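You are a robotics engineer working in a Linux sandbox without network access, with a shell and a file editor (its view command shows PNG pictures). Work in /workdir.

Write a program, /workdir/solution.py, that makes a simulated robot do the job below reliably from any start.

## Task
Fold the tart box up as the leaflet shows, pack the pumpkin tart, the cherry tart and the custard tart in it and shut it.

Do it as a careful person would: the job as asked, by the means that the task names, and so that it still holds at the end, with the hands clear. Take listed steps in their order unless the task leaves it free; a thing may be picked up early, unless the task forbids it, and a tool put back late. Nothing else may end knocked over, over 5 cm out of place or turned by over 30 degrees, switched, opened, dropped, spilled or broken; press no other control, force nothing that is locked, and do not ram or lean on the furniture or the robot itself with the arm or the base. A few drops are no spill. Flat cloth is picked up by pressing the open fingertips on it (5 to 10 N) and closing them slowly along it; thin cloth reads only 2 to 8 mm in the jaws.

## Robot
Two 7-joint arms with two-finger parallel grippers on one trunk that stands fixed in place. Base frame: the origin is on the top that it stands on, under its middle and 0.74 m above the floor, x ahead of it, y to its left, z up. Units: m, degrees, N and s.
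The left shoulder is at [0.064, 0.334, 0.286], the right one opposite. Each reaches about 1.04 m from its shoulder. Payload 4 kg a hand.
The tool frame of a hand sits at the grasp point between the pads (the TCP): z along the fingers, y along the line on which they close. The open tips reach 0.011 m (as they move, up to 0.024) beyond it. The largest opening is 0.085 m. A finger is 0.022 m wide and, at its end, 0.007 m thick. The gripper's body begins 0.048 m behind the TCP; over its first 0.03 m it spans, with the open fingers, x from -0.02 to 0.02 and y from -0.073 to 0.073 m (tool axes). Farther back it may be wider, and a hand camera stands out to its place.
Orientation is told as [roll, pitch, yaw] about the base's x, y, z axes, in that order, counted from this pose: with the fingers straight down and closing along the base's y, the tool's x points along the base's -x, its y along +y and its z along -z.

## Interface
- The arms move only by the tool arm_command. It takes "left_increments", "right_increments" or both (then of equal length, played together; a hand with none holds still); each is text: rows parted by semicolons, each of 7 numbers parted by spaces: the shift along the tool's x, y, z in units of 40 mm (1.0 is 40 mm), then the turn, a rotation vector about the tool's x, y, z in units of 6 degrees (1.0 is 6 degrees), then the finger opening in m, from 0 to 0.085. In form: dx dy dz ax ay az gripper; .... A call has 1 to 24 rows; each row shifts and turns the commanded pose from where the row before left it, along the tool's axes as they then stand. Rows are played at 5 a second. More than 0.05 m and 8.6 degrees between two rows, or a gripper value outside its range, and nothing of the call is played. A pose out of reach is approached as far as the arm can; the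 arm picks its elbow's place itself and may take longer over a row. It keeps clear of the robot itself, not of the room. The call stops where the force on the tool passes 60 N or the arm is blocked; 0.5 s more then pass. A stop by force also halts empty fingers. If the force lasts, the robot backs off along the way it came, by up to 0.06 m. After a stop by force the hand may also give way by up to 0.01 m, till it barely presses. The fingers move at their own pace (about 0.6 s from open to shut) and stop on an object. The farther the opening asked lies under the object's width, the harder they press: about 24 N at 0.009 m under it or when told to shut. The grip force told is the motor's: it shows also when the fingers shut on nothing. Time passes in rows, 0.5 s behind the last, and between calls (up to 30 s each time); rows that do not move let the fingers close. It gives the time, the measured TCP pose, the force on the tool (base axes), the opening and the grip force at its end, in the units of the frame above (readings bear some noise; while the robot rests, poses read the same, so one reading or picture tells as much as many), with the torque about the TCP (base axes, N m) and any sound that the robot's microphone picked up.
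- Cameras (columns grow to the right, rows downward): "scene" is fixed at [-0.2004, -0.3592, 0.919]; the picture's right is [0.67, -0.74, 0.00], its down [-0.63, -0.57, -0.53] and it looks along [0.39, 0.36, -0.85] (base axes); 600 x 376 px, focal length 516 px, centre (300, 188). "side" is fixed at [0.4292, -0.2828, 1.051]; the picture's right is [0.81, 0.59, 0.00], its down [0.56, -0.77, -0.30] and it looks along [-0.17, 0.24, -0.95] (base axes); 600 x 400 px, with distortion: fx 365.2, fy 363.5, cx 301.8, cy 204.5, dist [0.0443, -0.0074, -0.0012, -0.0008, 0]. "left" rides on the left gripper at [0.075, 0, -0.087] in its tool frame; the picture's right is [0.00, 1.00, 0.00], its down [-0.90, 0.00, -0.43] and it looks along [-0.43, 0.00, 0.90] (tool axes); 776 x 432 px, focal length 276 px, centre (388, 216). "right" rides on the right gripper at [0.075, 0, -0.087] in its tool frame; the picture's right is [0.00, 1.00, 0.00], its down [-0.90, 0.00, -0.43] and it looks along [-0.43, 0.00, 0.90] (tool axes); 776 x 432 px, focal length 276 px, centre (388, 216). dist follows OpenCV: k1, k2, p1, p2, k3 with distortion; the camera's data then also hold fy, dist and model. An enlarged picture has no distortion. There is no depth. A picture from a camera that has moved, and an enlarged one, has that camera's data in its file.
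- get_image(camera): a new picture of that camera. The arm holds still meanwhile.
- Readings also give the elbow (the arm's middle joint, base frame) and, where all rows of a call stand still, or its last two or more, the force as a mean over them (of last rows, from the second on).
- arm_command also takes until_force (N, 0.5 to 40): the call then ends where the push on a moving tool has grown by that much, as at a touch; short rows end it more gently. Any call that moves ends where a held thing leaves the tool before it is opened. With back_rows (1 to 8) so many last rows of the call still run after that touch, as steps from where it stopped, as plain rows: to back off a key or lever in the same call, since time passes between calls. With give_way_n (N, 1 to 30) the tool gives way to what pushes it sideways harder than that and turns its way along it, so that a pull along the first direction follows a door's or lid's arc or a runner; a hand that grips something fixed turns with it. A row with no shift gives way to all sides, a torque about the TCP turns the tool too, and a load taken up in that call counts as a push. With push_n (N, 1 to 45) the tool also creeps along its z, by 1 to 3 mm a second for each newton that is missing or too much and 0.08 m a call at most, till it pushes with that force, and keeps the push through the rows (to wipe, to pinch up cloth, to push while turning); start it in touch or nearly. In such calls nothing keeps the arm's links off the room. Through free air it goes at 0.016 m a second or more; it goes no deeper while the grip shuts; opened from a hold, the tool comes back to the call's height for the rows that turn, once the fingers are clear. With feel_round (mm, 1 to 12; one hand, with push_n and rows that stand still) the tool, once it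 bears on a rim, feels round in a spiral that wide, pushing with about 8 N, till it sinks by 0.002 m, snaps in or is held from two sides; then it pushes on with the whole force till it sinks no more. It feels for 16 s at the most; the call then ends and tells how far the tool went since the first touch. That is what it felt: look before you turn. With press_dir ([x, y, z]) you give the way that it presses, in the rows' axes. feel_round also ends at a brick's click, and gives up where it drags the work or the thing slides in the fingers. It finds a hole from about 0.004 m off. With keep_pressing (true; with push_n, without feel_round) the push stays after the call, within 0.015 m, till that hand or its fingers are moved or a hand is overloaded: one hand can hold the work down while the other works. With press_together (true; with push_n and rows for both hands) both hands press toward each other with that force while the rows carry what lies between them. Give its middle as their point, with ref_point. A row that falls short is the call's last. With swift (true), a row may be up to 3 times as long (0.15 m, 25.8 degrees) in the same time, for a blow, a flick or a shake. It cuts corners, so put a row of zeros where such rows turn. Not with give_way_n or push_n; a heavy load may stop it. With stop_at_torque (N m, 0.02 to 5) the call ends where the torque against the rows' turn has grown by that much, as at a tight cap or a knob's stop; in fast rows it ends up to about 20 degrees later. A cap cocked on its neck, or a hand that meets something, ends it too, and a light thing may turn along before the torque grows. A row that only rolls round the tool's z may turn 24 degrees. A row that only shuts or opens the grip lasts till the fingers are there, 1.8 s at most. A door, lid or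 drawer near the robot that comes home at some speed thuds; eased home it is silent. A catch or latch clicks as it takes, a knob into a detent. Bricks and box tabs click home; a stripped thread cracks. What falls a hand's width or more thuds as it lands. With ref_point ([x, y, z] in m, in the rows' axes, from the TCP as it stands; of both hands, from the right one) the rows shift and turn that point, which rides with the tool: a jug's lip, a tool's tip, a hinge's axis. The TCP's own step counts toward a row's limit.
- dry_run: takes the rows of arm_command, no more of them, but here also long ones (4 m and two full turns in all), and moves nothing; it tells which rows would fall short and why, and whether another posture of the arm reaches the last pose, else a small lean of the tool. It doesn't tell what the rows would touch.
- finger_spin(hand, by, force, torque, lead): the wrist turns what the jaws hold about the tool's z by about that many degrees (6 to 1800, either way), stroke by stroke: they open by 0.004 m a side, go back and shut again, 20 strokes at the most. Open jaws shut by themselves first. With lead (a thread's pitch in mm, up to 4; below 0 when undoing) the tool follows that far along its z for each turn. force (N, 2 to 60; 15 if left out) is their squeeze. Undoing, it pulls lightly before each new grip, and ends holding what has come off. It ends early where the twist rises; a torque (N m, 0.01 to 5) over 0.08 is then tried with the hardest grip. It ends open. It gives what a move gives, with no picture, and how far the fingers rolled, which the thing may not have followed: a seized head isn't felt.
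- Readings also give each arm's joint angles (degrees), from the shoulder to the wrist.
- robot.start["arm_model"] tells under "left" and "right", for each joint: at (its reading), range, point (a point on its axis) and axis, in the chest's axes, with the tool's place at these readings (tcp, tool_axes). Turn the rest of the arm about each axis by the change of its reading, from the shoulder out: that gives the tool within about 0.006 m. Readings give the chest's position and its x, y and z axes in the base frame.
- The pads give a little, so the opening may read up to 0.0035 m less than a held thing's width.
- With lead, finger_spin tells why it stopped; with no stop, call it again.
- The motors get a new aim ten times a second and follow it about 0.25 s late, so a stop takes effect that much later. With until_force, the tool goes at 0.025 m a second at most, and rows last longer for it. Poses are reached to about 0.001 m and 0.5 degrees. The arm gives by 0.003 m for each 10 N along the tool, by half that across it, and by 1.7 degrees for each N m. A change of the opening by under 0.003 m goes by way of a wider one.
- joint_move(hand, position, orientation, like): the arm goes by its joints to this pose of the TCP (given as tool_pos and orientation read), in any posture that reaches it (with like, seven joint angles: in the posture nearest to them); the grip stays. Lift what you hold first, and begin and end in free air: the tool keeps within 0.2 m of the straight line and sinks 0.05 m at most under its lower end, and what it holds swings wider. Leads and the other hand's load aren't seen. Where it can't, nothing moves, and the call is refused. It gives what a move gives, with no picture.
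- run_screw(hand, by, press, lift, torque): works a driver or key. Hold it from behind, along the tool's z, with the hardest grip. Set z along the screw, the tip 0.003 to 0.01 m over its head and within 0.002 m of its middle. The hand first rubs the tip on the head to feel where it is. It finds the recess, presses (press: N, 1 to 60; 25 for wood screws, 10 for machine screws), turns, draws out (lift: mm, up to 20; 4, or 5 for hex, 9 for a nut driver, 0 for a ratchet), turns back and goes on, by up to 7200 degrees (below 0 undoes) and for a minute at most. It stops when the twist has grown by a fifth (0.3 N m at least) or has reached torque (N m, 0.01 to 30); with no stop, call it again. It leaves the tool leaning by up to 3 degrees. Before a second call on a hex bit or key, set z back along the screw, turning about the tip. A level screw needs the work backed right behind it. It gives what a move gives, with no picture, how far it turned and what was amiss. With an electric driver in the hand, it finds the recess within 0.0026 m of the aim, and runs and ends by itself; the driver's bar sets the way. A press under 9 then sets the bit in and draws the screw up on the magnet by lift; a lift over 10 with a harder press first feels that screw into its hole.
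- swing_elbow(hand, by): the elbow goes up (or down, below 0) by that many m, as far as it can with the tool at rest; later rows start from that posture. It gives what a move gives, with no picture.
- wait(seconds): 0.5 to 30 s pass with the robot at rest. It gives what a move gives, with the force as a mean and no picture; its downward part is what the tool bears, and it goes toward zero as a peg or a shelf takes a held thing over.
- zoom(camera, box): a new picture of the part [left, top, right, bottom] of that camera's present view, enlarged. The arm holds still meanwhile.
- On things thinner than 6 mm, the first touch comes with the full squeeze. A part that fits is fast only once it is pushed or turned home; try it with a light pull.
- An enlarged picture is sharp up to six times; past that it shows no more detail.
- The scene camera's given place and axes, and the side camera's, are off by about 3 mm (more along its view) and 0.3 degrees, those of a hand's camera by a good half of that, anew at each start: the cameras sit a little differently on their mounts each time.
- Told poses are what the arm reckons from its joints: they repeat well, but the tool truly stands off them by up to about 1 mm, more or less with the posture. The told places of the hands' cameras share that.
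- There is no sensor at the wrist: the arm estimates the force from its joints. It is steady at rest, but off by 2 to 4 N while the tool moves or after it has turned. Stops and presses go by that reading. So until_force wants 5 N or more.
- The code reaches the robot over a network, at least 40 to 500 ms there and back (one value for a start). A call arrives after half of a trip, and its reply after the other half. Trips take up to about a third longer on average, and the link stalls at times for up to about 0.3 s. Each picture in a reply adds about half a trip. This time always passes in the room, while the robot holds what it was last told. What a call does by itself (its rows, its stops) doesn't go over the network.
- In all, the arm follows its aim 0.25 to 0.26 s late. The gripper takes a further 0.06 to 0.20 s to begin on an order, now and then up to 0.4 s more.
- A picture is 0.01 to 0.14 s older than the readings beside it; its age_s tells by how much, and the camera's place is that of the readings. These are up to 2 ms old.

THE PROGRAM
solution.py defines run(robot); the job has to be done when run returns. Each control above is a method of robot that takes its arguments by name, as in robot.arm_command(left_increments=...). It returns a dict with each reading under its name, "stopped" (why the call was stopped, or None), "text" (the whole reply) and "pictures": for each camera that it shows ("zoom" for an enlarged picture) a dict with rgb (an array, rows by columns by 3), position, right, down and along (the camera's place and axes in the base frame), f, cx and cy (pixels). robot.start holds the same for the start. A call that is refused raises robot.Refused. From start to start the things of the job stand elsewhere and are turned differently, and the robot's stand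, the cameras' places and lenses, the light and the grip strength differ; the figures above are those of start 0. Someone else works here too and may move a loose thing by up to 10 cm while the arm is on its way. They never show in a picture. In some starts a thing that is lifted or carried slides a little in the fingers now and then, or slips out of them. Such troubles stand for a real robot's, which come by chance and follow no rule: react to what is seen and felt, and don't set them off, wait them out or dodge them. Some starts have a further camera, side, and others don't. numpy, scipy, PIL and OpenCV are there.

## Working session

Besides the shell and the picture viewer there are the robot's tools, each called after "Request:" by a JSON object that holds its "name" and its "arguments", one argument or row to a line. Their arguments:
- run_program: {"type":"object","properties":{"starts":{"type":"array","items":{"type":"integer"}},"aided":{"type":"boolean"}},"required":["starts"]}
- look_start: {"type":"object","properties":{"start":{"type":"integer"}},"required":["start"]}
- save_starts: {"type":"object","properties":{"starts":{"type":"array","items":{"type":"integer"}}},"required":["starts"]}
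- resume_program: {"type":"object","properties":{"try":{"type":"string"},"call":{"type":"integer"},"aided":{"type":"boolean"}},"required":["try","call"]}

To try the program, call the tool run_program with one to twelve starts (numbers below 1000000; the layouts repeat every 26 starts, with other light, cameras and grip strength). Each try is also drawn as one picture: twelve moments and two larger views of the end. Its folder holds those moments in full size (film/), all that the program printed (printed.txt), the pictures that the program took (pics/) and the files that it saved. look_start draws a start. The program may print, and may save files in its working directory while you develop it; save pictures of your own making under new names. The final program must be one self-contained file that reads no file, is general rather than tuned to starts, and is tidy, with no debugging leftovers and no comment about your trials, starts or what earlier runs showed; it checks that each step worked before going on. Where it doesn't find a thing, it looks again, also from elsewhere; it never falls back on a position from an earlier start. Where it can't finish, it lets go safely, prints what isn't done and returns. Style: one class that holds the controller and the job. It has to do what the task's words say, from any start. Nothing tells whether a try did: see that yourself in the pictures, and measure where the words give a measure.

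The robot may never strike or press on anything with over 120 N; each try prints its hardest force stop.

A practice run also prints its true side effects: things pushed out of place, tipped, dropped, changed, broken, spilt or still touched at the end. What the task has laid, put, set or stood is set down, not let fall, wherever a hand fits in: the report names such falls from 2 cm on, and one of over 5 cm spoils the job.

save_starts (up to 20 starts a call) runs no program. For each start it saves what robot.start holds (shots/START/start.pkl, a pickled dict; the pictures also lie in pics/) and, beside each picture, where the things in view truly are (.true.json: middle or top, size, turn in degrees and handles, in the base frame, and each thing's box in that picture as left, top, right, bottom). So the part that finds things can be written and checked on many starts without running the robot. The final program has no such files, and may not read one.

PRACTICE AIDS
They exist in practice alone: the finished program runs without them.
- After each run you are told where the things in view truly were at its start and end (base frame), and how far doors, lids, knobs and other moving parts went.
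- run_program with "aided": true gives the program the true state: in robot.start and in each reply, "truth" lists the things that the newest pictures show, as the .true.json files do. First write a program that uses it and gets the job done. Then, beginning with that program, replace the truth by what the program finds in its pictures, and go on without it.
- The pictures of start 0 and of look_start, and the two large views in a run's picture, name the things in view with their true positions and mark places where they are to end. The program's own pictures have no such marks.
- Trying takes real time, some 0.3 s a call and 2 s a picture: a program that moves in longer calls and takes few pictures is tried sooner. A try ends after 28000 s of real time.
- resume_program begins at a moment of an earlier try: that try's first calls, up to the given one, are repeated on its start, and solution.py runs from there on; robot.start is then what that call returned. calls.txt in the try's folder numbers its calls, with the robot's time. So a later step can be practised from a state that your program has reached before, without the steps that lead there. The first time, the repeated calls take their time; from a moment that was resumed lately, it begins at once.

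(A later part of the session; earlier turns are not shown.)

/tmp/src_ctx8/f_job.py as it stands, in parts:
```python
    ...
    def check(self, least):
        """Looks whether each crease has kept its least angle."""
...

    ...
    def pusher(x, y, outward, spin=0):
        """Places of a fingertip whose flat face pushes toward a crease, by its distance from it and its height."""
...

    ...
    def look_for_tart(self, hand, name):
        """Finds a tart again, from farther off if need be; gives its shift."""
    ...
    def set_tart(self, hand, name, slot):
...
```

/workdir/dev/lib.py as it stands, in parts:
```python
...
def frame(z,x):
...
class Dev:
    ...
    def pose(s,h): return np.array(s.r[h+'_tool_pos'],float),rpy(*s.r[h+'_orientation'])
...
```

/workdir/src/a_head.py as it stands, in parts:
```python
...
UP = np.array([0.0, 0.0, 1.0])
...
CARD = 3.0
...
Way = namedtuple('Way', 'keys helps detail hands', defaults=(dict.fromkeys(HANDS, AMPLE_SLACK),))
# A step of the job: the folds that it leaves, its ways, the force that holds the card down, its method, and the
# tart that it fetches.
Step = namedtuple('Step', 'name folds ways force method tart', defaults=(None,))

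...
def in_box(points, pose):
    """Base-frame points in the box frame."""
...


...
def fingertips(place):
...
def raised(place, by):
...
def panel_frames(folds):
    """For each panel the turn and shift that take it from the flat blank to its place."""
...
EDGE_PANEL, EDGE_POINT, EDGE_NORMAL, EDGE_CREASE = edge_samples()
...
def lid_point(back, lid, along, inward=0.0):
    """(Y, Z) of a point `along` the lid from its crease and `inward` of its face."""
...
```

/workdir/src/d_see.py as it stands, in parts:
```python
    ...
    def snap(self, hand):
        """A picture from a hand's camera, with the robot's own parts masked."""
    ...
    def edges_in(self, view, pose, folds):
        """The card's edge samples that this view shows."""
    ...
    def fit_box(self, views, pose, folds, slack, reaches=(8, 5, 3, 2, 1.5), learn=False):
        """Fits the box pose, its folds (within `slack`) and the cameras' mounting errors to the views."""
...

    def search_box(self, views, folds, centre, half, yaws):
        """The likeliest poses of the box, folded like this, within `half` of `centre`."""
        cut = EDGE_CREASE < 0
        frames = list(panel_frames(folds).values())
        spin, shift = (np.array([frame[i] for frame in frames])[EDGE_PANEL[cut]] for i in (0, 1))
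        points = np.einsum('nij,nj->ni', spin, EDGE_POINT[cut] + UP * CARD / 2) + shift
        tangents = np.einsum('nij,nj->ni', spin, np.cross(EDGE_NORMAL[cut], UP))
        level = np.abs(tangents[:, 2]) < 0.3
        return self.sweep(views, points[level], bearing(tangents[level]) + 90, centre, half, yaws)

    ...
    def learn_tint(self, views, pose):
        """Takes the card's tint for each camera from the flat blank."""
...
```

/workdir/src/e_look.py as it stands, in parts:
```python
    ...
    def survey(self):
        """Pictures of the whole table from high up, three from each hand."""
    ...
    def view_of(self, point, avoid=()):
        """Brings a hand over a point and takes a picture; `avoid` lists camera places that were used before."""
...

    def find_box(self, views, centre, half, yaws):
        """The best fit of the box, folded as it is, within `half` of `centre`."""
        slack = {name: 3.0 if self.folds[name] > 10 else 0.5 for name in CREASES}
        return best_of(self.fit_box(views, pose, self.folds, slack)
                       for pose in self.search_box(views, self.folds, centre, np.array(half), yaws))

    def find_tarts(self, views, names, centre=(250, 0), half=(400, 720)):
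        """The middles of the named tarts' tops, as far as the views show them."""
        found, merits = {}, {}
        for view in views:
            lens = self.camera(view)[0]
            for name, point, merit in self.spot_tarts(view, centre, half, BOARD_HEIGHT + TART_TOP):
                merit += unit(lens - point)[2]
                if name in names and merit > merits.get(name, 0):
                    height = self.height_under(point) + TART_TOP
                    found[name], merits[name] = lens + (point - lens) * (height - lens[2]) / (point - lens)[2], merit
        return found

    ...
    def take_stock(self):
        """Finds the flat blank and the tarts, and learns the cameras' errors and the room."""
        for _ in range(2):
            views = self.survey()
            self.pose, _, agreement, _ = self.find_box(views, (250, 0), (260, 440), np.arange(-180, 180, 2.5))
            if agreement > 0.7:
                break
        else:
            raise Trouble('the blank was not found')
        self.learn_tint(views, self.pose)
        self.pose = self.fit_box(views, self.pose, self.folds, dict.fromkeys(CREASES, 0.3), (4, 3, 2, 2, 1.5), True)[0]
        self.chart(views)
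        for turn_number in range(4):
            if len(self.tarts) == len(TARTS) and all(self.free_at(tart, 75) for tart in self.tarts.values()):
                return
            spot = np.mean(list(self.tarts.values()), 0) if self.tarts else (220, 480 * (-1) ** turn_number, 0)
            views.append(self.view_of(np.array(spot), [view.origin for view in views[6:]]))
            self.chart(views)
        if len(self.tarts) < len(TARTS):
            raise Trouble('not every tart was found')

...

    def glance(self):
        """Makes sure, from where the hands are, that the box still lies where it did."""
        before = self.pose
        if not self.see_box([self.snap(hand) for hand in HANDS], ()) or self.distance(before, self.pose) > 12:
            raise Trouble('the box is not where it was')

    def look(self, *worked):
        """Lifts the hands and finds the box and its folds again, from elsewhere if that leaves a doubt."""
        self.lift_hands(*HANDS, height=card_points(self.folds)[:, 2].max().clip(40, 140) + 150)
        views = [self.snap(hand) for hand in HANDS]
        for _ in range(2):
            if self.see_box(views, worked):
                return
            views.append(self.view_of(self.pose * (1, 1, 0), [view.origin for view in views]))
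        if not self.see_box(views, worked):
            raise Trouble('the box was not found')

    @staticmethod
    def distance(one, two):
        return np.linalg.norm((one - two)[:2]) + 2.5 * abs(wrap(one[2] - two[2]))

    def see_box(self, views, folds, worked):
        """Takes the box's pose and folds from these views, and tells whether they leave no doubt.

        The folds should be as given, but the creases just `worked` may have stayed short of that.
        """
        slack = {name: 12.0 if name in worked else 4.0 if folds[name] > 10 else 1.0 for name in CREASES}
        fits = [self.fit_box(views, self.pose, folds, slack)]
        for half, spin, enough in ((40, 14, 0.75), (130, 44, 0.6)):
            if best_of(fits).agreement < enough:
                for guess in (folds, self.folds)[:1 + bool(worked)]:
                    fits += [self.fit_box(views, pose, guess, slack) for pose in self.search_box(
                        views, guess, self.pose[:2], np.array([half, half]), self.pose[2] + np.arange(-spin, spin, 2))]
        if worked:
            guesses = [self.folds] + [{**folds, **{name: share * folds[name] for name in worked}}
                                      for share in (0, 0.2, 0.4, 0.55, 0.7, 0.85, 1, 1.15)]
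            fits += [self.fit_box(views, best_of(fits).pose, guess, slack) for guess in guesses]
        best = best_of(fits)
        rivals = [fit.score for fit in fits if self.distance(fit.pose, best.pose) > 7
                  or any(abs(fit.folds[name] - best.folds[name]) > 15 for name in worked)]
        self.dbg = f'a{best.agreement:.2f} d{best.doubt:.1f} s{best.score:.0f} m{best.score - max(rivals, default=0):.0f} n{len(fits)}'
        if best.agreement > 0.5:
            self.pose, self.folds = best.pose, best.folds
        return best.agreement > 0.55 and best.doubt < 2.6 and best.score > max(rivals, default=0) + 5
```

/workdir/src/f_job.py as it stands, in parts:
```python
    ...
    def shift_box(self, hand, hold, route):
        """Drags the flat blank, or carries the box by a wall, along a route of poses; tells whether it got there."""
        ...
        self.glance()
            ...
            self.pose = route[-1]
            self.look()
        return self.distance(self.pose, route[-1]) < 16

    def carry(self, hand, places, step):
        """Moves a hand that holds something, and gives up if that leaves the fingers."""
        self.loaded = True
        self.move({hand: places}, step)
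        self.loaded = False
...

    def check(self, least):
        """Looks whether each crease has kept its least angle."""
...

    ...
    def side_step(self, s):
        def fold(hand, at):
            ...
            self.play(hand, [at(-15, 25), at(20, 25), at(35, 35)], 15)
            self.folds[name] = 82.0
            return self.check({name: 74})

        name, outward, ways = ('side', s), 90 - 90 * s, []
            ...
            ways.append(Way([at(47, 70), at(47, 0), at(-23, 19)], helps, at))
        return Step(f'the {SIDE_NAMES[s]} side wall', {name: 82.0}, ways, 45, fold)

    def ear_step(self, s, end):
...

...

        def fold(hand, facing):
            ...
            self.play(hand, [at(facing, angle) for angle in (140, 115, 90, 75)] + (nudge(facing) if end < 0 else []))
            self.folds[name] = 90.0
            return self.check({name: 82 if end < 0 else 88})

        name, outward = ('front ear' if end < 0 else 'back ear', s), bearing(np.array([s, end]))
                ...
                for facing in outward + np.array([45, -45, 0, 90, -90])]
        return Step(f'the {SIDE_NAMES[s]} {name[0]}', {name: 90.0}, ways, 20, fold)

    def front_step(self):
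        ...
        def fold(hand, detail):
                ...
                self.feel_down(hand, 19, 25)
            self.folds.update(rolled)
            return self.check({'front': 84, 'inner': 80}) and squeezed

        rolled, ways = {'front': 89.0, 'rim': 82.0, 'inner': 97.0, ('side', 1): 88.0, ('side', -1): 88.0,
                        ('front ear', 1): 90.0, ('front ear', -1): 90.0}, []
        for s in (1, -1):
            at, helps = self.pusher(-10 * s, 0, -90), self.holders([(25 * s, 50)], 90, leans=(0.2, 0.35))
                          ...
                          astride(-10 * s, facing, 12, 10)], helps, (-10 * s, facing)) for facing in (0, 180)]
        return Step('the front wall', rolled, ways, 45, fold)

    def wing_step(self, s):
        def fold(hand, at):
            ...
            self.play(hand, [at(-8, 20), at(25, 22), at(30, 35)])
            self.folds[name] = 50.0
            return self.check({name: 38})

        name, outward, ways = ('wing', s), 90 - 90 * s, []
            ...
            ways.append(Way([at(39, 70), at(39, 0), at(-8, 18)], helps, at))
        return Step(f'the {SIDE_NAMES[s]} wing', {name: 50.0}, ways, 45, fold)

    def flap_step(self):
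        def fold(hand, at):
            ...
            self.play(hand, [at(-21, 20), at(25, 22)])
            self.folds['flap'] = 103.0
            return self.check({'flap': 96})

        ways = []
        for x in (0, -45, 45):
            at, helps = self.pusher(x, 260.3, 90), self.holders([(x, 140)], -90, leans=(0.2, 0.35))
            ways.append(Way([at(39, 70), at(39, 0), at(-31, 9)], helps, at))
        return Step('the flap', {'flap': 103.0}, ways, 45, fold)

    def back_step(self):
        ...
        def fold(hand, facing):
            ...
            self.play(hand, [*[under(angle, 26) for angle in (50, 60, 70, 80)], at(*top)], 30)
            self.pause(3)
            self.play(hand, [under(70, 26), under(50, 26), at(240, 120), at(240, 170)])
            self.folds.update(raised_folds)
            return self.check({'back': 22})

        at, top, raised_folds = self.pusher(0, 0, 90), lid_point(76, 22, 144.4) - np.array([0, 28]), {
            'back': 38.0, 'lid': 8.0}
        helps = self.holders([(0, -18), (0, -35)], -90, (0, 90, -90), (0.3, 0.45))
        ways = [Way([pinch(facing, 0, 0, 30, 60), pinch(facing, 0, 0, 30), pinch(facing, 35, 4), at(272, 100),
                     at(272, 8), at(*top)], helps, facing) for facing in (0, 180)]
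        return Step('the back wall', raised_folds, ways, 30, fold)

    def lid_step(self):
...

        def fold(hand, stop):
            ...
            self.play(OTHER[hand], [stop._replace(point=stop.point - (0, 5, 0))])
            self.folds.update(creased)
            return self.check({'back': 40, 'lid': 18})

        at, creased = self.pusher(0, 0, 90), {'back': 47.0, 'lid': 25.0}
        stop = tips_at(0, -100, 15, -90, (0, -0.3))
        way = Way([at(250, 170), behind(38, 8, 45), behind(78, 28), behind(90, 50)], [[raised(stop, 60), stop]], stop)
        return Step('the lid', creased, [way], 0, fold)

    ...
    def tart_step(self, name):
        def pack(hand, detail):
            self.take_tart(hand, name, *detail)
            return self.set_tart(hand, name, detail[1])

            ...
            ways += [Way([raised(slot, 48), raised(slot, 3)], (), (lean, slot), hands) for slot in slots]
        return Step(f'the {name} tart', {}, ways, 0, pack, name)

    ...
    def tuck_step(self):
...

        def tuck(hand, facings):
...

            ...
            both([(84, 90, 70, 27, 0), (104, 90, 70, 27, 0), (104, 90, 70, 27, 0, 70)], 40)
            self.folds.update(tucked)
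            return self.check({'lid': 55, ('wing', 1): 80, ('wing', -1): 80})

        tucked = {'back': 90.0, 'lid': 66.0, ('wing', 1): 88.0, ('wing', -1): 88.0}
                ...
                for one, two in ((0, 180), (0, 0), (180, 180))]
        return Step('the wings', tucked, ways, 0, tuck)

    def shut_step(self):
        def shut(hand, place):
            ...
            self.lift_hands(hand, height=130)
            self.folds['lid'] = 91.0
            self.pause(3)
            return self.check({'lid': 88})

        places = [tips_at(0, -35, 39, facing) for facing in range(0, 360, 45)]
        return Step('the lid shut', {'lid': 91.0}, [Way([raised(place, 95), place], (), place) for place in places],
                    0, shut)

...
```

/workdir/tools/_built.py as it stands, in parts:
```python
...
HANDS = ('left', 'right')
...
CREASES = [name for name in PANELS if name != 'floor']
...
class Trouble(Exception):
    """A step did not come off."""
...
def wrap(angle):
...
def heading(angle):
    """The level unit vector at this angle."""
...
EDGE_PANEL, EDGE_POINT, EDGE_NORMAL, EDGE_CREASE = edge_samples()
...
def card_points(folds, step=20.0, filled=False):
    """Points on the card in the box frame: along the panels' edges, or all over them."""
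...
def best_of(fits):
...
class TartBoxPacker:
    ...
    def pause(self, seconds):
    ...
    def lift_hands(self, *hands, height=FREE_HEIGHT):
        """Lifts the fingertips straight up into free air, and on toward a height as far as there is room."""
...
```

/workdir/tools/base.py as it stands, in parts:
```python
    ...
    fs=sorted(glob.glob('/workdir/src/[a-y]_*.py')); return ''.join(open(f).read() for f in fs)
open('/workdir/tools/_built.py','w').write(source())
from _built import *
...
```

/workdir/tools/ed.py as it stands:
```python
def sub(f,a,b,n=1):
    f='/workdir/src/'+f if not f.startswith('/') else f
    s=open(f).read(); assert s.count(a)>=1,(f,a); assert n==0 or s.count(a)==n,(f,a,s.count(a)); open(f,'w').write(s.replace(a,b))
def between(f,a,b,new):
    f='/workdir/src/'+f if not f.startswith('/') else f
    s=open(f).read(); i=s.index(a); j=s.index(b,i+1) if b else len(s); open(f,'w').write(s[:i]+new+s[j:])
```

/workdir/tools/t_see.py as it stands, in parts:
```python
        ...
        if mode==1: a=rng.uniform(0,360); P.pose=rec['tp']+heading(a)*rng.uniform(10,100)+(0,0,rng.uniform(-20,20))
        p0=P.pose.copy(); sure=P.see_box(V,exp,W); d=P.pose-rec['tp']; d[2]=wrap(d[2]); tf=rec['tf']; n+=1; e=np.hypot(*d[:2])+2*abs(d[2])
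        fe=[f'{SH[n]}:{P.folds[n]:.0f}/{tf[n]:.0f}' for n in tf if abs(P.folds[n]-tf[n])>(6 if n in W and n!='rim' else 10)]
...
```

View /tmp/m.png

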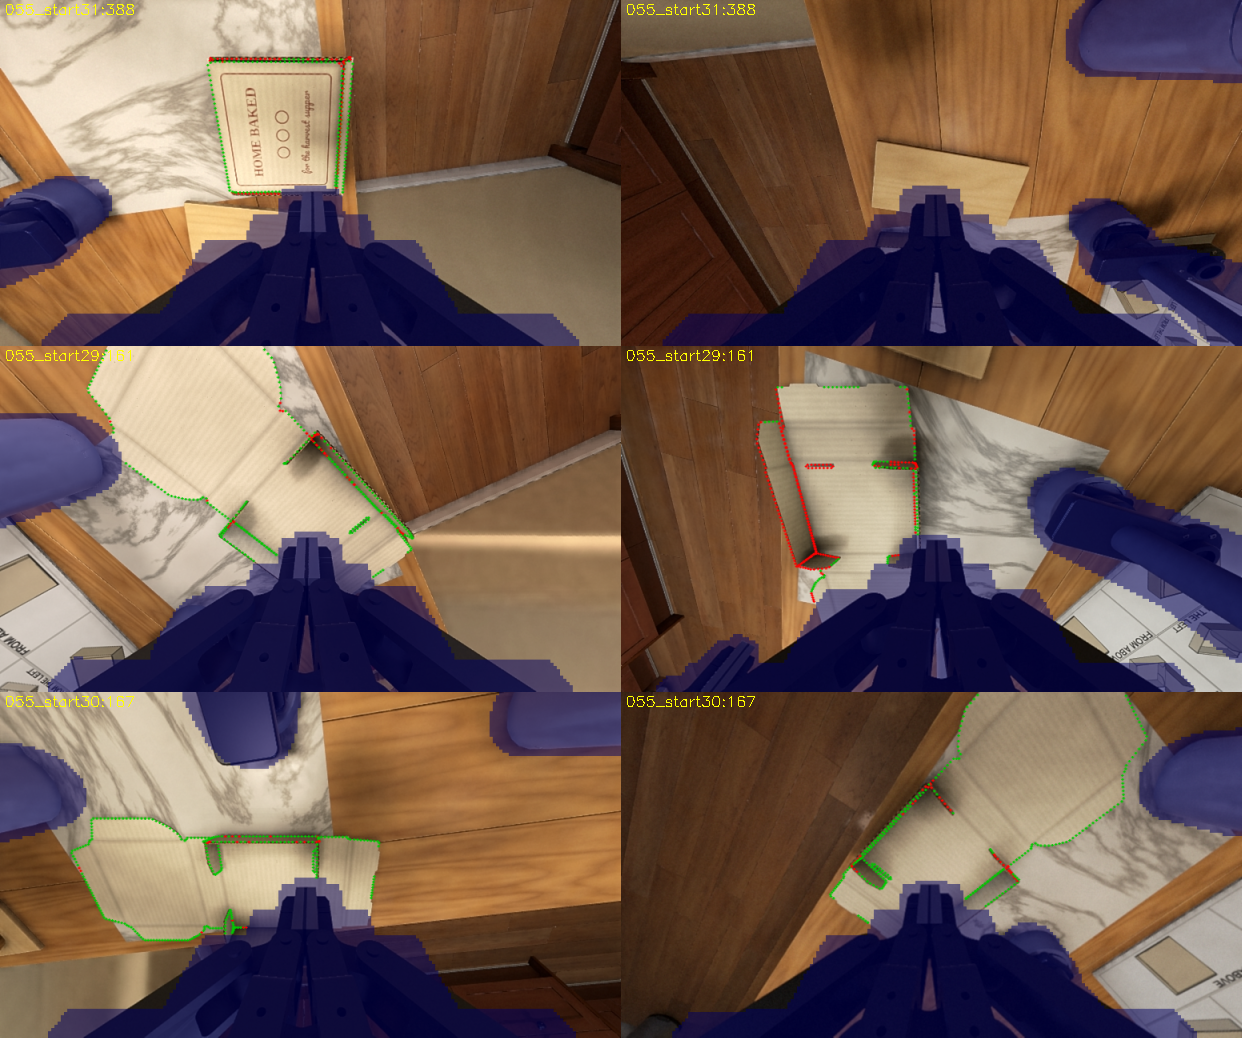

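```bash
cd /workdir; cat > /tmp/e.py <<'E'
import sys; sys.path.insert(0,'/workdir/tools')
from ed import *
between('e_look.py','    def glance(',None,'''    def glance(self):
        """Makes sure, from where the hands are, that the box still lies where it did."""
        fit, _ = self.see_box([self.snap(hand) for hand in HANDS], self.folds)
        if fit.agreement < 0.4 or self.distance(self.pose, fit.pose) > 12:
            raise Trouble('the box is not where it was')
        self.pose, self.folds = fit.pose, fit.folds

    def look(self, expected=(), worked=()):
        """Lifts the hands and finds the box and its folds again, from elsewhere too if that leaves a doubt."""
        expected = {**self.folds, **dict(expected)}
        self.lift_hands(*HANDS, height=card_points(expected)[:, 2].max().clip(40, 140) + 150)
        views = [self.snap(hand) for hand in HANDS]
        fit, sure = self.see_box(views, expected, worked)
        while not sure and len(views) < 4:
            views.append(self.view_of(self.pose * (1, 1, 0), [view.origin for view in views]))
            fit, sure = self.see_box(views, expected, worked)
        if fit.agreement < 0.5:
            views = self.survey()
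            self.pose = self.find_box(views).pose
            fit, _ = self.see_box(views, expected, worked)
        if fit.agreement < 0.5:
            raise Trouble('the box was not found')
        self.pose, self.folds = fit.pose, fit.folds

    @staticmethod
    def distance(one, two):
        return np.linalg.norm((one - two)[:2]) + 2.5 * abs(wrap(one[2] - two[2]))

    def see_box(self, views, expected, worked=()):
        """The best fit of the box to these views, and whether they leave no doubt of it.

        The folds should be as expected, but the creases just `worked` may have stayed short of that.
        """
        def fit_from(pose, folds):
            fit = self.fit_box(views, pose, folds, slack)
            return fit._replace(score=fit.score - 3 * differs(fit, self.pose, expected))

        def differs(fit, pose, folds):
            return self.distance(fit.pose, pose) > 7 or any(abs(fit.folds[name] - folds[name]) > 15 for name in worked)

        slack = {name: 12.0 if name in worked else 4.0 if expected[name] > 10 else 1.0 for name in CREASES}
        fits = [fit_from(self.pose, expected)]
        if fits[0].agreement < 0.76:
            fits += [fit_from(self.pose + 13 * heading(self.pose[2] + angle), expected) for angle in range(0, 360, 45)]
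        for half, spin, enough in ((44, 14, 0.7), (130, 44, 0.62)):
            for folds in (expected, self.folds)[:1 + bool(worked)]:
                if best_of(fits).agreement < enough:
                    fits += [fit_from(pose, folds) for pose in self.search_box(
                        views, folds, self.pose[:2], np.array([half, half]), self.pose[2] + np.arange(-spin, spin, 2))]
        if worked:
            for folds in [self.folds] + [{**expected, **{name: share * expected[name] for name in worked}}
                                         for share in (0, 0.2, 0.4, 0.55, 0.7, 0.85, 1, 1.15)]:
                fits.append(fit_from(best_of(fits).pose, folds))
        best = best_of(fits)
        lead = best.score - max([0] + [fit.score for fit in fits if differs(fit, best.pose, best.folds)])
        witnesses = sum(len(self.edges_in(view, best.pose, best.folds).index) > 50 for view in views)
        self.dbg = f'a{best.agreement:.2f} d{best.doubt:.1f} s{best.score:.0f} m{lead:.0f} n{len(fits)} w{witnesses}'
        return best, best.agreement > 0.6 and best.doubt < 2.2 and lead > 6 and witnesses > bool(worked)
''')
between('e_look.py','    def find_box(','    def find_tarts','''    def find_box(self, views):
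        """The best fit of the box, folded as it is, anywhere on the table."""
        slack = {name: 3.0 if self.folds[name] > 10 else 0.5 for name in CREASES}
        return best_of(self.fit_box(views, pose, self.folds, slack) for pose in self.search_box(
            views, self.folds, (250, 0), np.array([260, 440]), np.arange(-180, 180, 2.5)))

''')
sub('e_look.py','''            self.pose, _, agreement, _ = self.find_box(views, (250, 0), (260, 440), np.arange(-180, 180, 2.5))
            if agreement > 0.7:
''','''            fit = self.find_box(views)
            if fit.agreement > 0.55:
''')
sub('e_look.py','''        self.learn_tint(views, self.pose)
        self.pose = self.fit_box(views, self.pose, self.folds, dict.fromkeys(CREASES, 0.3), (4, 3, 2, 2, 1.5), True)[0]
''','''        self.learn_tint(views, fit.pose)
        self.pose = self.fit_box(views, fit.pose, self.folds, dict.fromkeys(CREASES, 0.3), learn=True).pose
''')
sub('d_see.py','''        cut = EDGE_CREASE < 0
        frames = list''','''        cut = np.array([folds[name] > 40 for name in CREASES] + [True])[EDGE_CREASE]
        frames = list''')
E
python /tmp/e.py; cd tools; sed -i 's/sure=P.see_box(V,exp,W); d=/fit,sure=P.see_box(V,exp,W); P.pose,P.folds=fit[3:]; d=/' t_see.py; export OMP_NUM_THREADS=1 OPENBLAS_NUM_THREADS=1; python t_see.py 0 055_start2 055_start30 055_start31 055_start34 > /tmp/o1 & sleep 2; python t_see.py 0 055_start33 055_start48 055_start50 > /tmp/o2; wait; cat /tmp/o1 /tmp/o2;  python t_see.py 1 055_start2 055_start30 055_start31 055_start33 > /tmp/o1 & sleep 2; python t_see.py 2 055 > /tmp/o2; wait; cat /tmp/o1; echo; cat /tmp/o2
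```

```text
start28 59 36s 196:front wall* BAD e0 a0.77 d0.8 s255 m26 n18 w2 inner:46/30 rim:41/55 | 343:lid uns e9 a0.54 d1.9 s52 m18 n15 w2  | 456:lid shut uns e1 a0.83 d2.3 s62 m62 n1 w1  | 464:lid shut* uns e2 a0.84 d2.1 s79 m17 n10 w1 
start29 40 23s 161:left front e* uns e2 a0.78 d0.8 s231 m2 n10 w2 fe-:78/87 | 217:front wall* BAD e1 a0.82 d0.8 s304 m35 n24 w2 inner:-3/29 rim:-2/21
start30 58 46s 167:right front * uns e1 a0.73 d0.8 s192 m2 n18 w2  | 332:lid uns e1 a0.59 d1.7 s56 m56 n16 w2  | 340:lid uns e1 a0.58 d1.1 s111 m111 n15 w2  | 366:pumpkin tart uns e1 a0.59 d1.1 s124 m124 n14 w2 
start31 53 39s 169:front wall* uns e28 a0.15 d1.7 s-113 m-113 n34 w2 inner:96/15 rim:81/26 front:88/30 | 174:front wall* BAD e2 a0.73 d0.8 s245 m7 n22 w2 inner:16/23 rim:29/42 | 380:lid shut uns e0 a0.83 d2.4 s56 m56 n1 w1  | 388:lid shut* uns e2 a0.80 d2.4 s79 m9 n10 w1 lid:60/91
start34 46 23s 209:front wall* BAD e1 a0.90 d0.8 s341 m14 n10 w2 inner:24/35 front:9/0
start33 75 74s 200:right front * uns e1 a0.77 d0.9 s193 m3 n18 w2 fe+:100/88 | 424:lid uns e1 a0.60 d1.3 s67 m67 n15 w2  | 516:custard tart uns e1 a0.58 d1.2 s100 m100 n17 w2  | 537:custard tart uns e1 a0.60 d1.1 s120 m85 n15 w2  | 540:custard tart uns e0 a0.58 d1.0 s120 m116 n15 w2  | 555:custard tart uns e1 a0.59 d1.0 s123 m123 n16 w2 
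start48 63 30s 231:front wall* BAD e1 a0.78 d0.8 s256 m12 n18 w2 inner:0/33 rim:0/57 front:1/50
start50 39 20s 133:right front * uns e1 a0.91 d0.8 s235 m4 n10 w2 fe+:97/89
start28 15 30s 283:flap BAD e3 a0.71 d1.1 s175 m175 n13 w2  | 343:lid uns e1 a0.46 d1.4 s24 m24 n17 w2  | 453:wings* BAD e1 a0.87 d1.3 s172 m91 n26 w2 w-:101/86
start29 10 20s 217:front wall* BAD e1 a0.82 d0.8 s304 m35 n30 w2 inner:-3/29 rim:-2/21
start30 15 28s 128:left back ea* BAD e1 a0.89 d0.8 s339 m23 n20 w2 be-:2/93 | 234:right wing BAD e3 a0.63 d1.2 s94 m94 n13 w2 
start31 14 23s 183:front wall uns e124 a0.12 d5.3 s-20 m-20 n17 w1  | 388:lid shut* uns e3 a0.81 d2.6 s75 m16 n25 w1 lid:61/91
start33 19 33s 200:right front * uns e1 a0.77 d0.9 s189 m1 n30 w2 fe+:100/88 | 540:custard tart uns e0 a0.59 d1.0 s123 m123 n15 w2 

start28 15 22s 131:right back e* uns e1 a0.85 d0.8 s255 m3 n10 w2  | 148:right front * uns e1 a0.87 d0.8 s293 m2 n10 w2 fe-:93/-1 | 196:front wall* uns e0 a0.82 d0.8 s289 m1 n18 w2 inner:52/30 rim:32/55 | 336:back wall* uns e2 a0.56 d1.2 s106 m21 n34 w2 lid:10/16
start29 9 10s 102:left side wa* uns e1 a0.90 d0.8 s302 m1 n10 w2 be+:90/-1
start30 14 23s 128:left back ea* uns e1 a0.89 d0.8 s358 m1 n10 w2 fe-:97/-0
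start31 14 21s 174:front wall* uns e2 a0.76 d0.8 s274 m6 n23 w2 
start33 13 20s 264:right wing* BAD e1 a0.87 d1.0 s243 m19 n10 w2 w-:9/0 | 416:back wall* uns e2 a0.50 d1.2 s74 m31 n30 w2 
start34 11 11s 66:left side wa* uns e1 a0.94 d0.9 s242 m3 n10 w2 
start43 8 9s 101:right side w* BAD e2 a0.87 d0.9 s260 m9 n10 w2 be-:87/-8 | 143:right back e* uns e2 a0.83 d0.8 s272 m3 n10 w2  | 159:right front * uns e1 a0.86 d0.8 s243 m0 n10 w2 
start48 11 11s 312:front wall* uns e1 a0.83 d0.8 s319 m3 n18 w2 inner:53/28 rim:35/60 | 406:right wing* BAD e1 a0.83 d0.9 s312 m21 n10 w2 flap:7/0
start50 12 12s 133:right front * uns e1 a0.91 d0.8 s232 m1 n10 w2 
start51 0 0s 
```

```bash
cd /workdir; cat > /tmp/e.py <<'E'
import sys; sys.path.insert(0,'/workdir/tools')
from ed import *
sub('e_look.py','''        if worked:
            for folds in [self.folds] + [{**expected, **{name: share * expected[name] for name in worked}}
                                         for share in (0, 0.2, 0.4, 0.55, 0.7, 0.85, 1, 1.15)]:
                fits.append(fit_from(best_of(fits).pose, folds))
        best = best_of(fits)
''','''        for _ in range(2 if worked else 0):
            best = fit_from(best_of(fits).pose, best_of(fits).folds)
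            guesses = [self.folds, best.folds] + [{name: share * expected[name] for name in worked}
                                                  for share in (0, 0.2, 0.4, 0.55, 0.7, 0.85, 1, 1.15)]
            fits = [fit for fit in fits if self.distance(fit.pose, best.pose) > 7] + [
                fit_from(best.pose, {**best.folds, **{name: guess[name] for name in worked}}) for guess in guesses]
        best = best_of(fits)
''')
sub('e_look.py','best.agreement > 0.6 and','best.agreement > 0.55 and')
E
python /tmp/e.py; cd tools; export OMP_NUM_THREADS=1 OPENBLAS_NUM_THREADS=1; python t_see.py 0 055_start2 055_start30 055_start31 055_start33 > /tmp/o1 & sleep 2; python t_see.py 2 055 > /tmp/o2; wait; cat /tmp/o1; echo; cat /tmp/o2;  python t_ov.py 055_start28:343 055_start30:340 055_start33:540
```

```text
start28 59 50s 196:front wall* BAD e0 a0.77 d0.8 s254 m22 n18 w2 inner:44/30 rim:42/55 | 343:lid uns e9 a0.54 d1.9 s52 m18 n15 w2  | 456:lid shut uns e1 a0.83 d2.3 s62 m62 n1 w1  | 464:lid shut* uns e2 a0.79 d2.2 s83 m5 n10 w1 lid:60/91
start29 40 32s 217:front wall* uns e1 a0.83 d0.8 s312 m0 n22 w2 inner:-13/29 rim:-10/21
start30 58 57s 167:right front * BAD e1 a0.73 d0.8 s200 m7 n18 w2 fe+:99/90 s+:69/81
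start31 53 51s 101:left back ea* uns e2 a0.75 d0.9 s247 m3 n18 w2  | 169:front wall* uns e24 a0.17 d1.6 s-105 m-105 n32 w2 inner:94/15 rim:80/26 front:88/30 | 174:front wall* BAD e2 a0.72 d0.8 s262 m24 n22 w2 inner:15/23 rim:30/42 | 375:wings* BAD e3 a0.90 d1.5 s177 m70 n18 w2  | 380:lid shut uns e0 a0.83 d2.4 s56 m56 n1 w1  | 388:lid shut* uns e1 a0.80 d2.4 s68 m3 n10 w1 
start33 75 81s 200:right front * uns e1 a0.79 d0.9 s207 m3 n18 w2 fe+:99/88

start28 15 34s 131:right back e* uns e1 a0.85 d0.8 s255 m3 n10 w2  | 148:right front * uns e1 a0.87 d0.8 s293 m2 n10 w2 fe-:93/-1 | 196:front wall* uns e0 a0.81 d0.8 s289 m0 n18 w2  | 336:back wall* uns e2 a0.54 d1.2 s89 m22 n30 w2 
start29 9 18s 102:left side wa* uns e1 a0.90 d0.8 s298 m1 n10 w2 be+:90/-1
start30 14 34s 128:left back ea* uns e1 a0.89 d0.8 s356 m0 n10 w2 fe-:98/-0
start31 14 32s 174:front wall* uns e2 a0.76 d0.8 s273 m6 n21 w2 
start33 13 31s 264:right wing* BAD e1 a0.87 d1.0 s243 m19 n10 w2 w-:9/0 | 298:left wing* BAD e1 a0.78 d0.9 s303 m40 n18 w2 flap:7/1
start34 11 20s 66:left side wa* uns e1 a0.94 d0.9 s237 m3 n10 w2 
start43 8 17s 101:right side w* uns e2 a0.86 d0.9 s250 m4 n10 w2  | 143:right back e* uns e2 a0.83 d0.8 s272 m3 n10 w2  | 159:right front * uns e1 a0.86 d0.8 s243 m1 n10 w2 
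start48 11 20s 312:front wall* uns e1 a0.83 d0.8 s320 m4 n18 w2 inner:51/28 rim:37/60 | 406:right wing* BAD e1 a0.83 d0.9 s312 m21 n10 w2 flap:7/0
start50 12 22s 133:right front * uns e1 a0.91 d0.8 s232 m1 n10 w2 
start51 0 0s 
```

View /tmp/m.png

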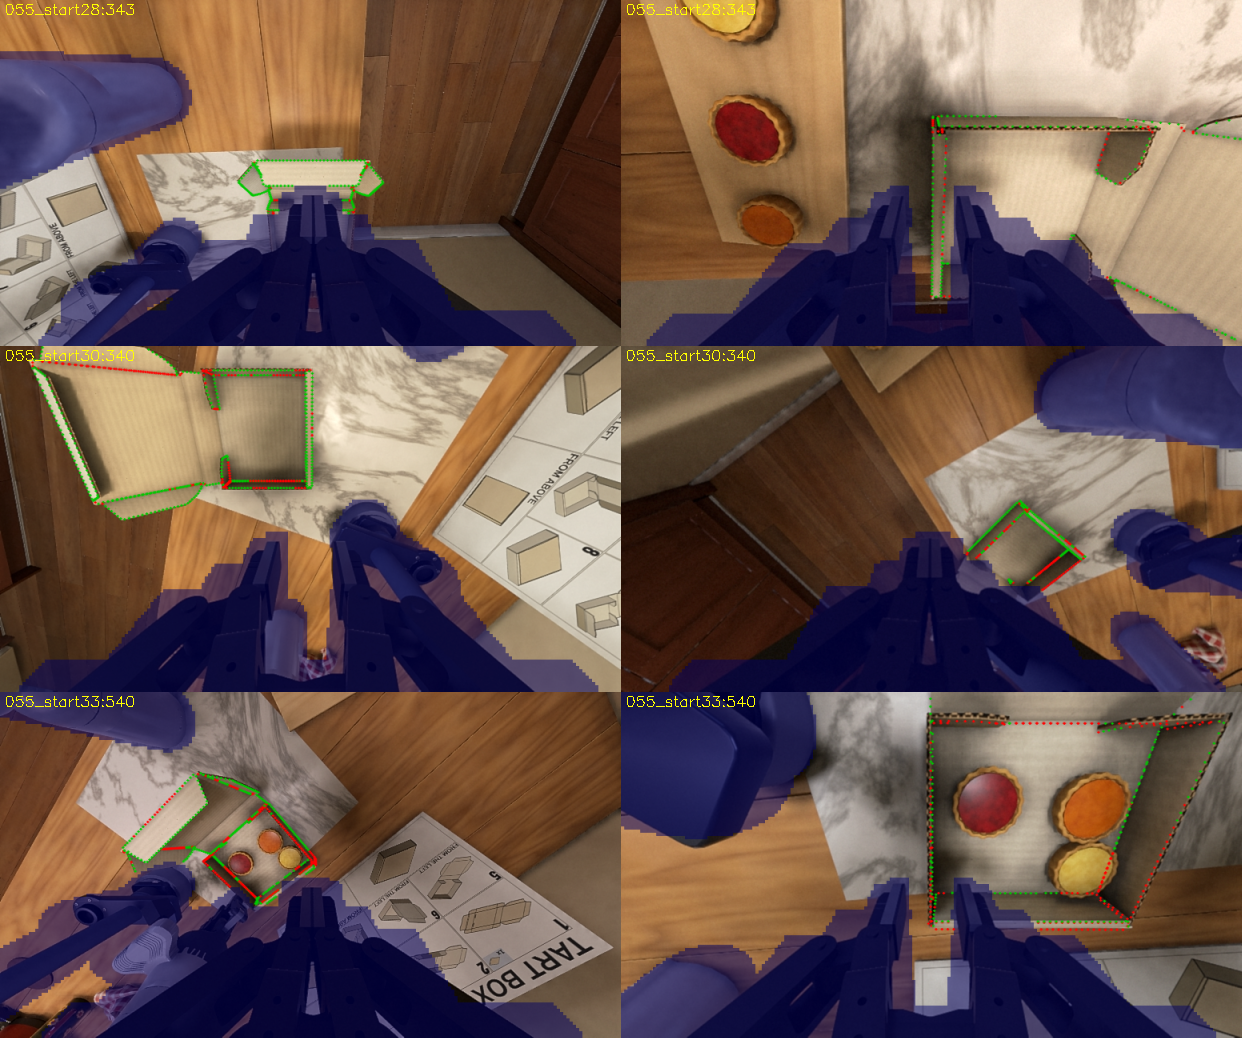

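```bash
cd /workdir; cat > /tmp/e.py <<'E'
import sys; sys.path.insert(0,'/workdir/tools')
from ed import *
between('e_look.py','    def glance(',None,'''    def glance(self):
        """Makes sure, from where the hands are, that the box still lies where it did."""
        fit, _ = self.see_box([self.snap(hand) for hand in HANDS], {}, 30)
        if fit.agreement < 0.4 or self.distance(self.pose, fit.pose) > 12:
            raise Trouble('the box is not where it was')
        self.pose, self.folds = fit.pose, fit.folds

    def look(self, worked=()):
        """Lifts the hands and finds the box and its folds again, from elsewhere too if that leaves a doubt."""
        self.lift_hands(*HANDS, height=card_points(self.folds)[:, 2].max().clip(40, 140) + 150)
        views = [self.snap(hand) for hand in HANDS]
        fit, sure = self.see_box(views, worked)
        with contextlib.suppress(Trouble):
            while not sure and len(views) < 4:
                views.append(self.view_of(self.pose * (1, 1, 0), [view.origin for view in views]))
                fit, sure = self.see_box(views, worked)
        if fit.agreement < 0.5:
            views = self.survey()
            self.pose = self.find_box(views).pose
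            fit, _ = self.see_box(views, worked)
        if fit.agreement < 0.5:
            raise Trouble('the box was not found')
        self.pose, self.folds = fit.pose, fit.folds

    @staticmethod
    def distance(one, two):
        return np.linalg.norm((one - two)[:2]) + 2.5 * abs(wrap(one[2] - two[2]))

    def see_box(self, views, worked, trust=3):
        """The best fit of the box to these views, and whether they leave no doubt of it.

        `worked` holds the angles to which creases were to be folded; they may have stayed anywhere short of them.
        A fit that is not as expected has to beat one that is by the score `trust`.
        """
        def fit_from(pose, folds):
            fit = self.fit_box(views, pose, folds, slack)
            return fit._replace(score=fit.score - trust * differs(fit, self.pose, self.folds))

        def differs(fit, pose, folds):
            return self.distance(fit.pose, pose) > 7 or any(abs(fit.folds[name] - folds[name]) > 15 for name in worked)

        slack = {name: 12.0 if name in worked else 4.0 if self.folds[name] > 10 else 1.0 for name in CREASES}
        fits = [fit_from(self.pose, self.folds)]
        if fits[0].agreement < 0.76:
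            fits += [fit_from(self.pose + 13 * heading(self.pose[2] + way), self.folds) for way in range(0, 360, 45)]
        for half, spin, enough in ((44, 14, 0.7), (130, 44, 0.55)):
            if best_of(fits).agreement < enough:
                fits += [fit_from(pose, self.folds) for pose in self.search_box(
                    views, self.pose[:2], np.array([half, half]), self.pose[2] + np.arange(-spin, spin, 2))]
        for _ in range(2 if worked else 0):
            best = fit_from(best_of(fits).pose, best_of(fits).folds)
            guesses = [{name: share * worked[name] for name in worked} for share in np.arange(10) / 8]
            fits = [best] + [fit for fit in fits if self.distance(fit.pose, best.pose) > 7] + [
                fit_from(best.pose, {**best.folds, **guess}) for guess in guesses]
        best = best_of(fits)
        lead = best.score - max([0] + [fit.score for fit in fits if differs(fit, best.pose, best.folds)])
        witnesses = sum(len(self.edges_in(view, best.pose, best.folds).index) > 50 for view in views)
        self.dbg = f'a{best.agreement:.2f} d{best.doubt:.1f} m{lead:.0f} n{len(fits)} w{witnesses}'
        return best, best.agreement > 0.55 and best.doubt < 2.2 and lead > 6 and witnesses > bool(worked)
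''')
sub('e_look.py',"views, self.folds, (250, 0), np.array","views, (250, 0), np.array")
sub('d_see.py','''    def search_box(self, views, folds, centre, half, yaws):
        """The likeliest poses of the box, folded like this, within `half` of `centre`."""
        cut = np.array([folds[name] > 40 for name in CREASES] + [True])[EDGE_CREASE]
        frames = list(panel_frames(folds).values())
        spin, shift = (np.array([frame[i] for frame in frames])[EDGE_PANEL[cut]] for i in (0, 1))
        points = np.einsum('nij,nj->ni', spin, EDGE_POINT[cut] + UP * CARD / 2) + shift
        tangents = np.einsum('nij,nj->ni', spin, np.cross(EDGE_NORMAL[cut], UP))
''','''    def search_box(self, views, centre, half, yaws):
        """The likeliest poses of the box, folded as it is, within `half` of `centre`."""
        sharp = np.array([self.folds[name] > 40 for name in CREASES] + [True])[EDGE_CREASE]
        frames = list(panel_frames(self.folds).values())
        spin, shift = (np.array([frame[i] for frame in frames])[EDGE_PANEL[sharp]] for i in (0, 1))
        points = np.einsum('nij,nj->ni', spin, EDGE_POINT[sharp] + UP * CARD / 2) + shift
        tangents = np.einsum('nij,nj->ni', spin, np.cross(EDGE_NORMAL[sharp], UP))
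''')
f='f_job.py'
between(f,'    def check(self, least)','    @staticmethod\n    def pusher','')
sub(f,'''            self.folds[name] = 82.0
            return self.check({name: 74})
''','')
sub(f,"{name: 82.0}, ways","{name: 82.0}, {name: 74}, ways")
sub(f,'''            self.folds[name] = 90.0
            return self.check({name: 82 if end < 0 else 88})
''','')
sub(f,"{name: 90.0}, ways","{name: 90.0}, {name: 82 if end < 0 else 86}, ways")
sub(f,'''            self.folds.update(rolled)
            return self.check({'front': 84, 'inner': 80}) and squeezed

        rolled, ways = {'front': 89.0, 'rim': 82.0, 'inner': 97.0, ('side', 1): 88.0, ('side', -1): 88.0,
                        ('front ear', 1): 90.0, ('front ear', -1): 90.0}, []
''','''
        ways = []
''')
sub(f,"Step('the front wall', rolled, ways, 45, fold)","Step('the front wall', {'front': 89.0, 'rim': 82.0, 'inner': 97.0}, {'front': 83, 'inner': 80}, ways,\n                    45, fold)")
sub(f,'''            self.folds[name] = 50.0
            return self.check({name: 38})
''','')
sub(f,"{name: 50.0}, ways","{name: 50.0}, {name: 36}, ways")
sub(f,'''            self.folds['flap'] = 103.0
            return self.check({'flap': 96})
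''','')
sub(f,"{'flap': 103.0}, ways","{'flap': 103.0}, {'flap': 96}, ways")
sub(f,'''            self.folds.update(raised_folds)
            return self.check({'back': 22})

        at, top, raised_folds = self.pusher(0, 0, 90), lid_point(76, 22, 144.4) - np.array([0, 28]), {
            'back': 38.0, 'lid': 8.0}
''','''
        at, top = self.pusher(0, 0, 90), lid_point(76, 22, 144.4) - np.array([0, 28])
''')
sub(f,"raised_folds, ways","{'back': 38.0, 'lid': 8.0}, {'back': 22}, ways")
sub(f,'''            self.folds.update(creased)
            return self.check({'back': 40, 'lid': 18})

        at, creased = self.pusher(0, 0, 90), {'back': 47.0, 'lid': 25.0}
        stop = tips_at''','''
        at, stop = self.pusher(0, 0, 90), tips_at''')
sub(f,"creased, [way]","{'back': 47.0, 'lid': 25.0}, {'back': 39, 'lid': 17}, [way]")
sub(f,"            return self.set_tart(hand, name, detail[1])","            self.set_tart(hand, name, detail[1])")
sub(f,"tart', {}, ways","tart', {}, {}, ways")
sub(f,'''        self.look()
        self.look_for_tart(hand, name)
        if np.linalg.norm((in_box(self.tarts[name], self.pose) - fingertips(slot))[:2]) > 10:
            return False
        del self.tarts[name]
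        return True
''','')
sub(f,'''            self.folds.update(tucked)
            return self.check({'lid': 55, ('wing', 1): 80, ('wing', -1): 80})
''','''            # The box slides forward as its back wall comes upright.
            self.pose = self.pose - 12 * heading(self.pose[2] + 90)
''')
sub(f,"tucked, ways, 0","tucked, {'lid': 55, ('wing', 1): 76, ('wing', -1): 76}, ways, 0")
sub(f,'''            self.folds['lid'] = 91.0
            self.pause(3)
            return self.check({'lid': 88})
''','''            self.pause(3)
''')
sub(f,'''        return Step('the lid shut', {'lid': 91.0}, [Way([raised(place, 95), place], (), place) for place in places],
                    0, shut)''','''        ways = [Way([raised(place, 95), place], (), place) for place in places]
        return Step('the lid shut', {'lid': 91.0}, {'lid': 87}, ways, 0, shut)''')
sub('a_head.py','''# A step of the job: the folds that it leaves, its ways, the force that holds the card down, its method, and the
# tart that it fetches.
Step = namedtuple('Step', 'name folds ways force''','''# A step of the job: the folds that it should leave, the least that will do, its ways, the force that holds the card
# down, its method, and the tart that it fetches.
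Step = namedtuple('Step', 'name folds least ways force''')
E
python /tmp/e.py; for a in "055_start33 345 356" "055_start48 455 463" "055_start33 503 520" "055_start50 192 206"; do echo == $a; tools/tr.sh $a 230; done
```

```text
== 055_start33 345 356
346 t601 hold_down l [-0.3 -17. 10.9] F[-2. -1.1 -4.] g0.0 el55 
347 t602 feel_down<hold_down l [-0.9 -17.7 6.5] F[0.2 -1.2 1.8] g0.0 el52 TOUCH
348 t603 hold_down l [-0.9 -17.4 5.9] F[2.8 -8.9 26.5] g0.0 el51 
351 t606 fold r [-0.1 259. 9.9] F[0.5 -0.4 -0.4] g29.9 el84 
352 t607 set_grip<fold r [0.2 259.2 9.8] F[1.7 0.5 -0.9] g2.9 el84 
353 t608 fold r [0.2 256.8 31.9] F[-1.2 1.7 -3.5] g2.9 el105 right hand out of reach, approached as far as the arm can: row 2 (row 2: the arm would meet the other arm; short by 0.013 m and 4.0 degrees)
354 t609 lift_hands<let_go l [-1.5 -14.1 66.1] F[0.6 -0.5 -2.5] g0.0 el53 
355 t611 set_grip<let_go r [0.4 256.3 31.6] F[0.4 -0. -1.5] g16.7 el105 
356 t612 lift_hands<let_go r [0.3 256.5 75.6] F[0.9 -0.9 -2.6] g16.7 el103 
== 055_start48 455 463
455 t780 feel_down<hold_down l [0.4 -17.6 6.7] F[0.1 -1. 2.1] g0.0 el22 TOUCH
456 t781 hold_down l [0.2 -17.3 6.] F[4.1 -7.1 31.2] g0.0 el20 
459 t783 fold r [-0.2 259.1 11.1] F[-1.9 -0.1 0.8] g30.0 el75 
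460 t785 set_grip<fold r [-0.2 258.9 10.2] F[-1.2 0.5 0.] g3.0 el75 
461 t786 fold r [-0.5 230.7 97.3] F[-2.6 0.2 -2.7] g3.0 el181 right hand out of reach, approached as far as the arm can: row 5 (row 5: the arm would meet the other arm; short by 0.01 m and 3.0 degrees)
== 055_start33 503 520
503 t873 travel<travel_alone l [423.8 159.1 87.5] F[-1.5 0.1 0.3] g71.9 el139 r [-158.7 -190.9 320.3] F[-1.2 -0.1 1.] g0.0 el46 
504 t875 raise_elbows<travel l [423.2 158.7 87.7] F[0.3 -0.5 0.] g71.9 el58 left hand out of reach, approached as far as the arm can: row 1
506 t876 take_tart<pack l [423.8 157.2 31.9] F[-0.2 0.1 1.4] g71.9 el80 
507 t878 feel_down<take_tart l [424.3 157.1 9.6] F[-0.5 0.9 1.] g71.9 el88 TOUCH
508 t879 take_tart<pack l [423.8 157.2 17.9] F[0.4 0.8 -1.5] g71.9 el89 
509 t881 set_grip<take_tart l [423.9 157.1 12.7] F[0.5 -0. -2.1] g52.4 el89 
510 t887 carry<set_tart l [90.6 13.4 51.1] F[2.7 1.1 -1.4] g52.4 el168 
511 t888 raise_elbows<carry l [90.4 13.5 50.9] F[2.3 -0.2 -1.1] g52.4 el168 left hand out of reach, approached as far as the arm can: row 1
512 t889 carry<set_tart l [51.6 -5.4 51.] F[2.3 -0.5 -0.8] g52.4 el357 left hand out of reach, approached as far as the arm can: row 3 (row 3: joint 1 at its end (1 is at the shoulder); short by 0.007 m and 0.0 degrees)
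513 t890 feel_down<let_go l [51.8 -5.8 47.7] F[-1.5 -0.4 0.] g52.4 el362 left hand out of reach, approached as far as the arm can: row 1 (row 1: joint 1 at its end (1 is at the shoulder); short by 0.021 m and 0.0 degrees)
514 t891 lift_hands<let_go l [51.8 -5.9 76.3] F[-1.1 -0.3 -1.2] g52.4 el360 
515 t893 lift_hands<look l [51.6 -6.6 290.1] F[-0. 0.1 -0.9] g52.4 el305 
518 t898 travel<travel_alone l [371. 136.2 117.3] F[-2.7 -0. 0.1] g72.4 el431 r [-158.8 -190.6 320.2] F[-0.4 0.9 -0.6] g0.0 el45 heard: thud
519 t902 raise_elbows<travel l [371.1 135.5 117.8] F[-1. -0.8 -0.2] g72.4 el62 
520 t903 travel<travel_alone l [424.1 159.5 87.4] F[-2.6 0.4 0.7] g72.4 el81 r [-159. -190.6 320.2] F[-0.4 0.5 0.7] g0.0 el46 
== 055_start50 192 206
192 t338 travel<travel_alone l [77. -187.1 240.5] F[0.7 0.3 -1.3] g0.0 el4 r [-44.5 -73.1 67.3] F[-1.3 0.8 0.2] g30.0 el35 
193 t339 shift_box<shift_box r [-45.1 -73.7 11.5] F[-0.2 1.2 -1.3] g30.0 el34 
194 t341 set_grip<shift_box r [-45.1 -73.5 11.] F[-2.2 0.7 0.1] g9.5 el34 
195 t344 carry<shift_box r [74.2 57.9 10.8] F[-1. 3.4 -2.4] g9.2 el18 
196 t346 set_grip<shift_box r [74.5 57.9 11.7] F[-2. 0.4 -1.] g30.0 el18 
197 t348 lift_hands<look r [-44. -73.4 194.4] F[-2.1 0.7 -1.7] g30.0 el16 
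200 t354 travel l [13.4 -186.3 208.7] F[1.8 0.7 0.9] g0.0 el1 r [-2.3 156.2 134.3] F[-0.5 1.6 -0.7] g0.0 el108 
201 t355 raise_elbows<travel r [-2.3 156.1 134.3] F[-1.1 1.2 -1.2] g0.0 el108 right hand out of reach, approached as far as the arm can: row 1
202 t359 travel l [20.6 -135.8 195.9] F[0.6 -1. 0.9] g0.0 el11 r [-72.1 201.6 116.] F[-1.3 0.8 -0.9] g0.0 el412 right hand out of reach, approached as far as the arm can: row 4 (row 4: the arm would meet the robot's body; short by
203 t361 set_grip<let_go l [20.6 -135.8 195.7] F[0.8 -0.8 0.9] g14.0 el11 
204 t362 set_grip<let_go r [-72. 201.3 115.8] F[-1.3 0.7 -1.8] g14.0 el412 
205 t364 lift_hands<look r [-71.9 201.8 194.7] F[-1.1 1.1 -0.4] g14.0 el422 
```

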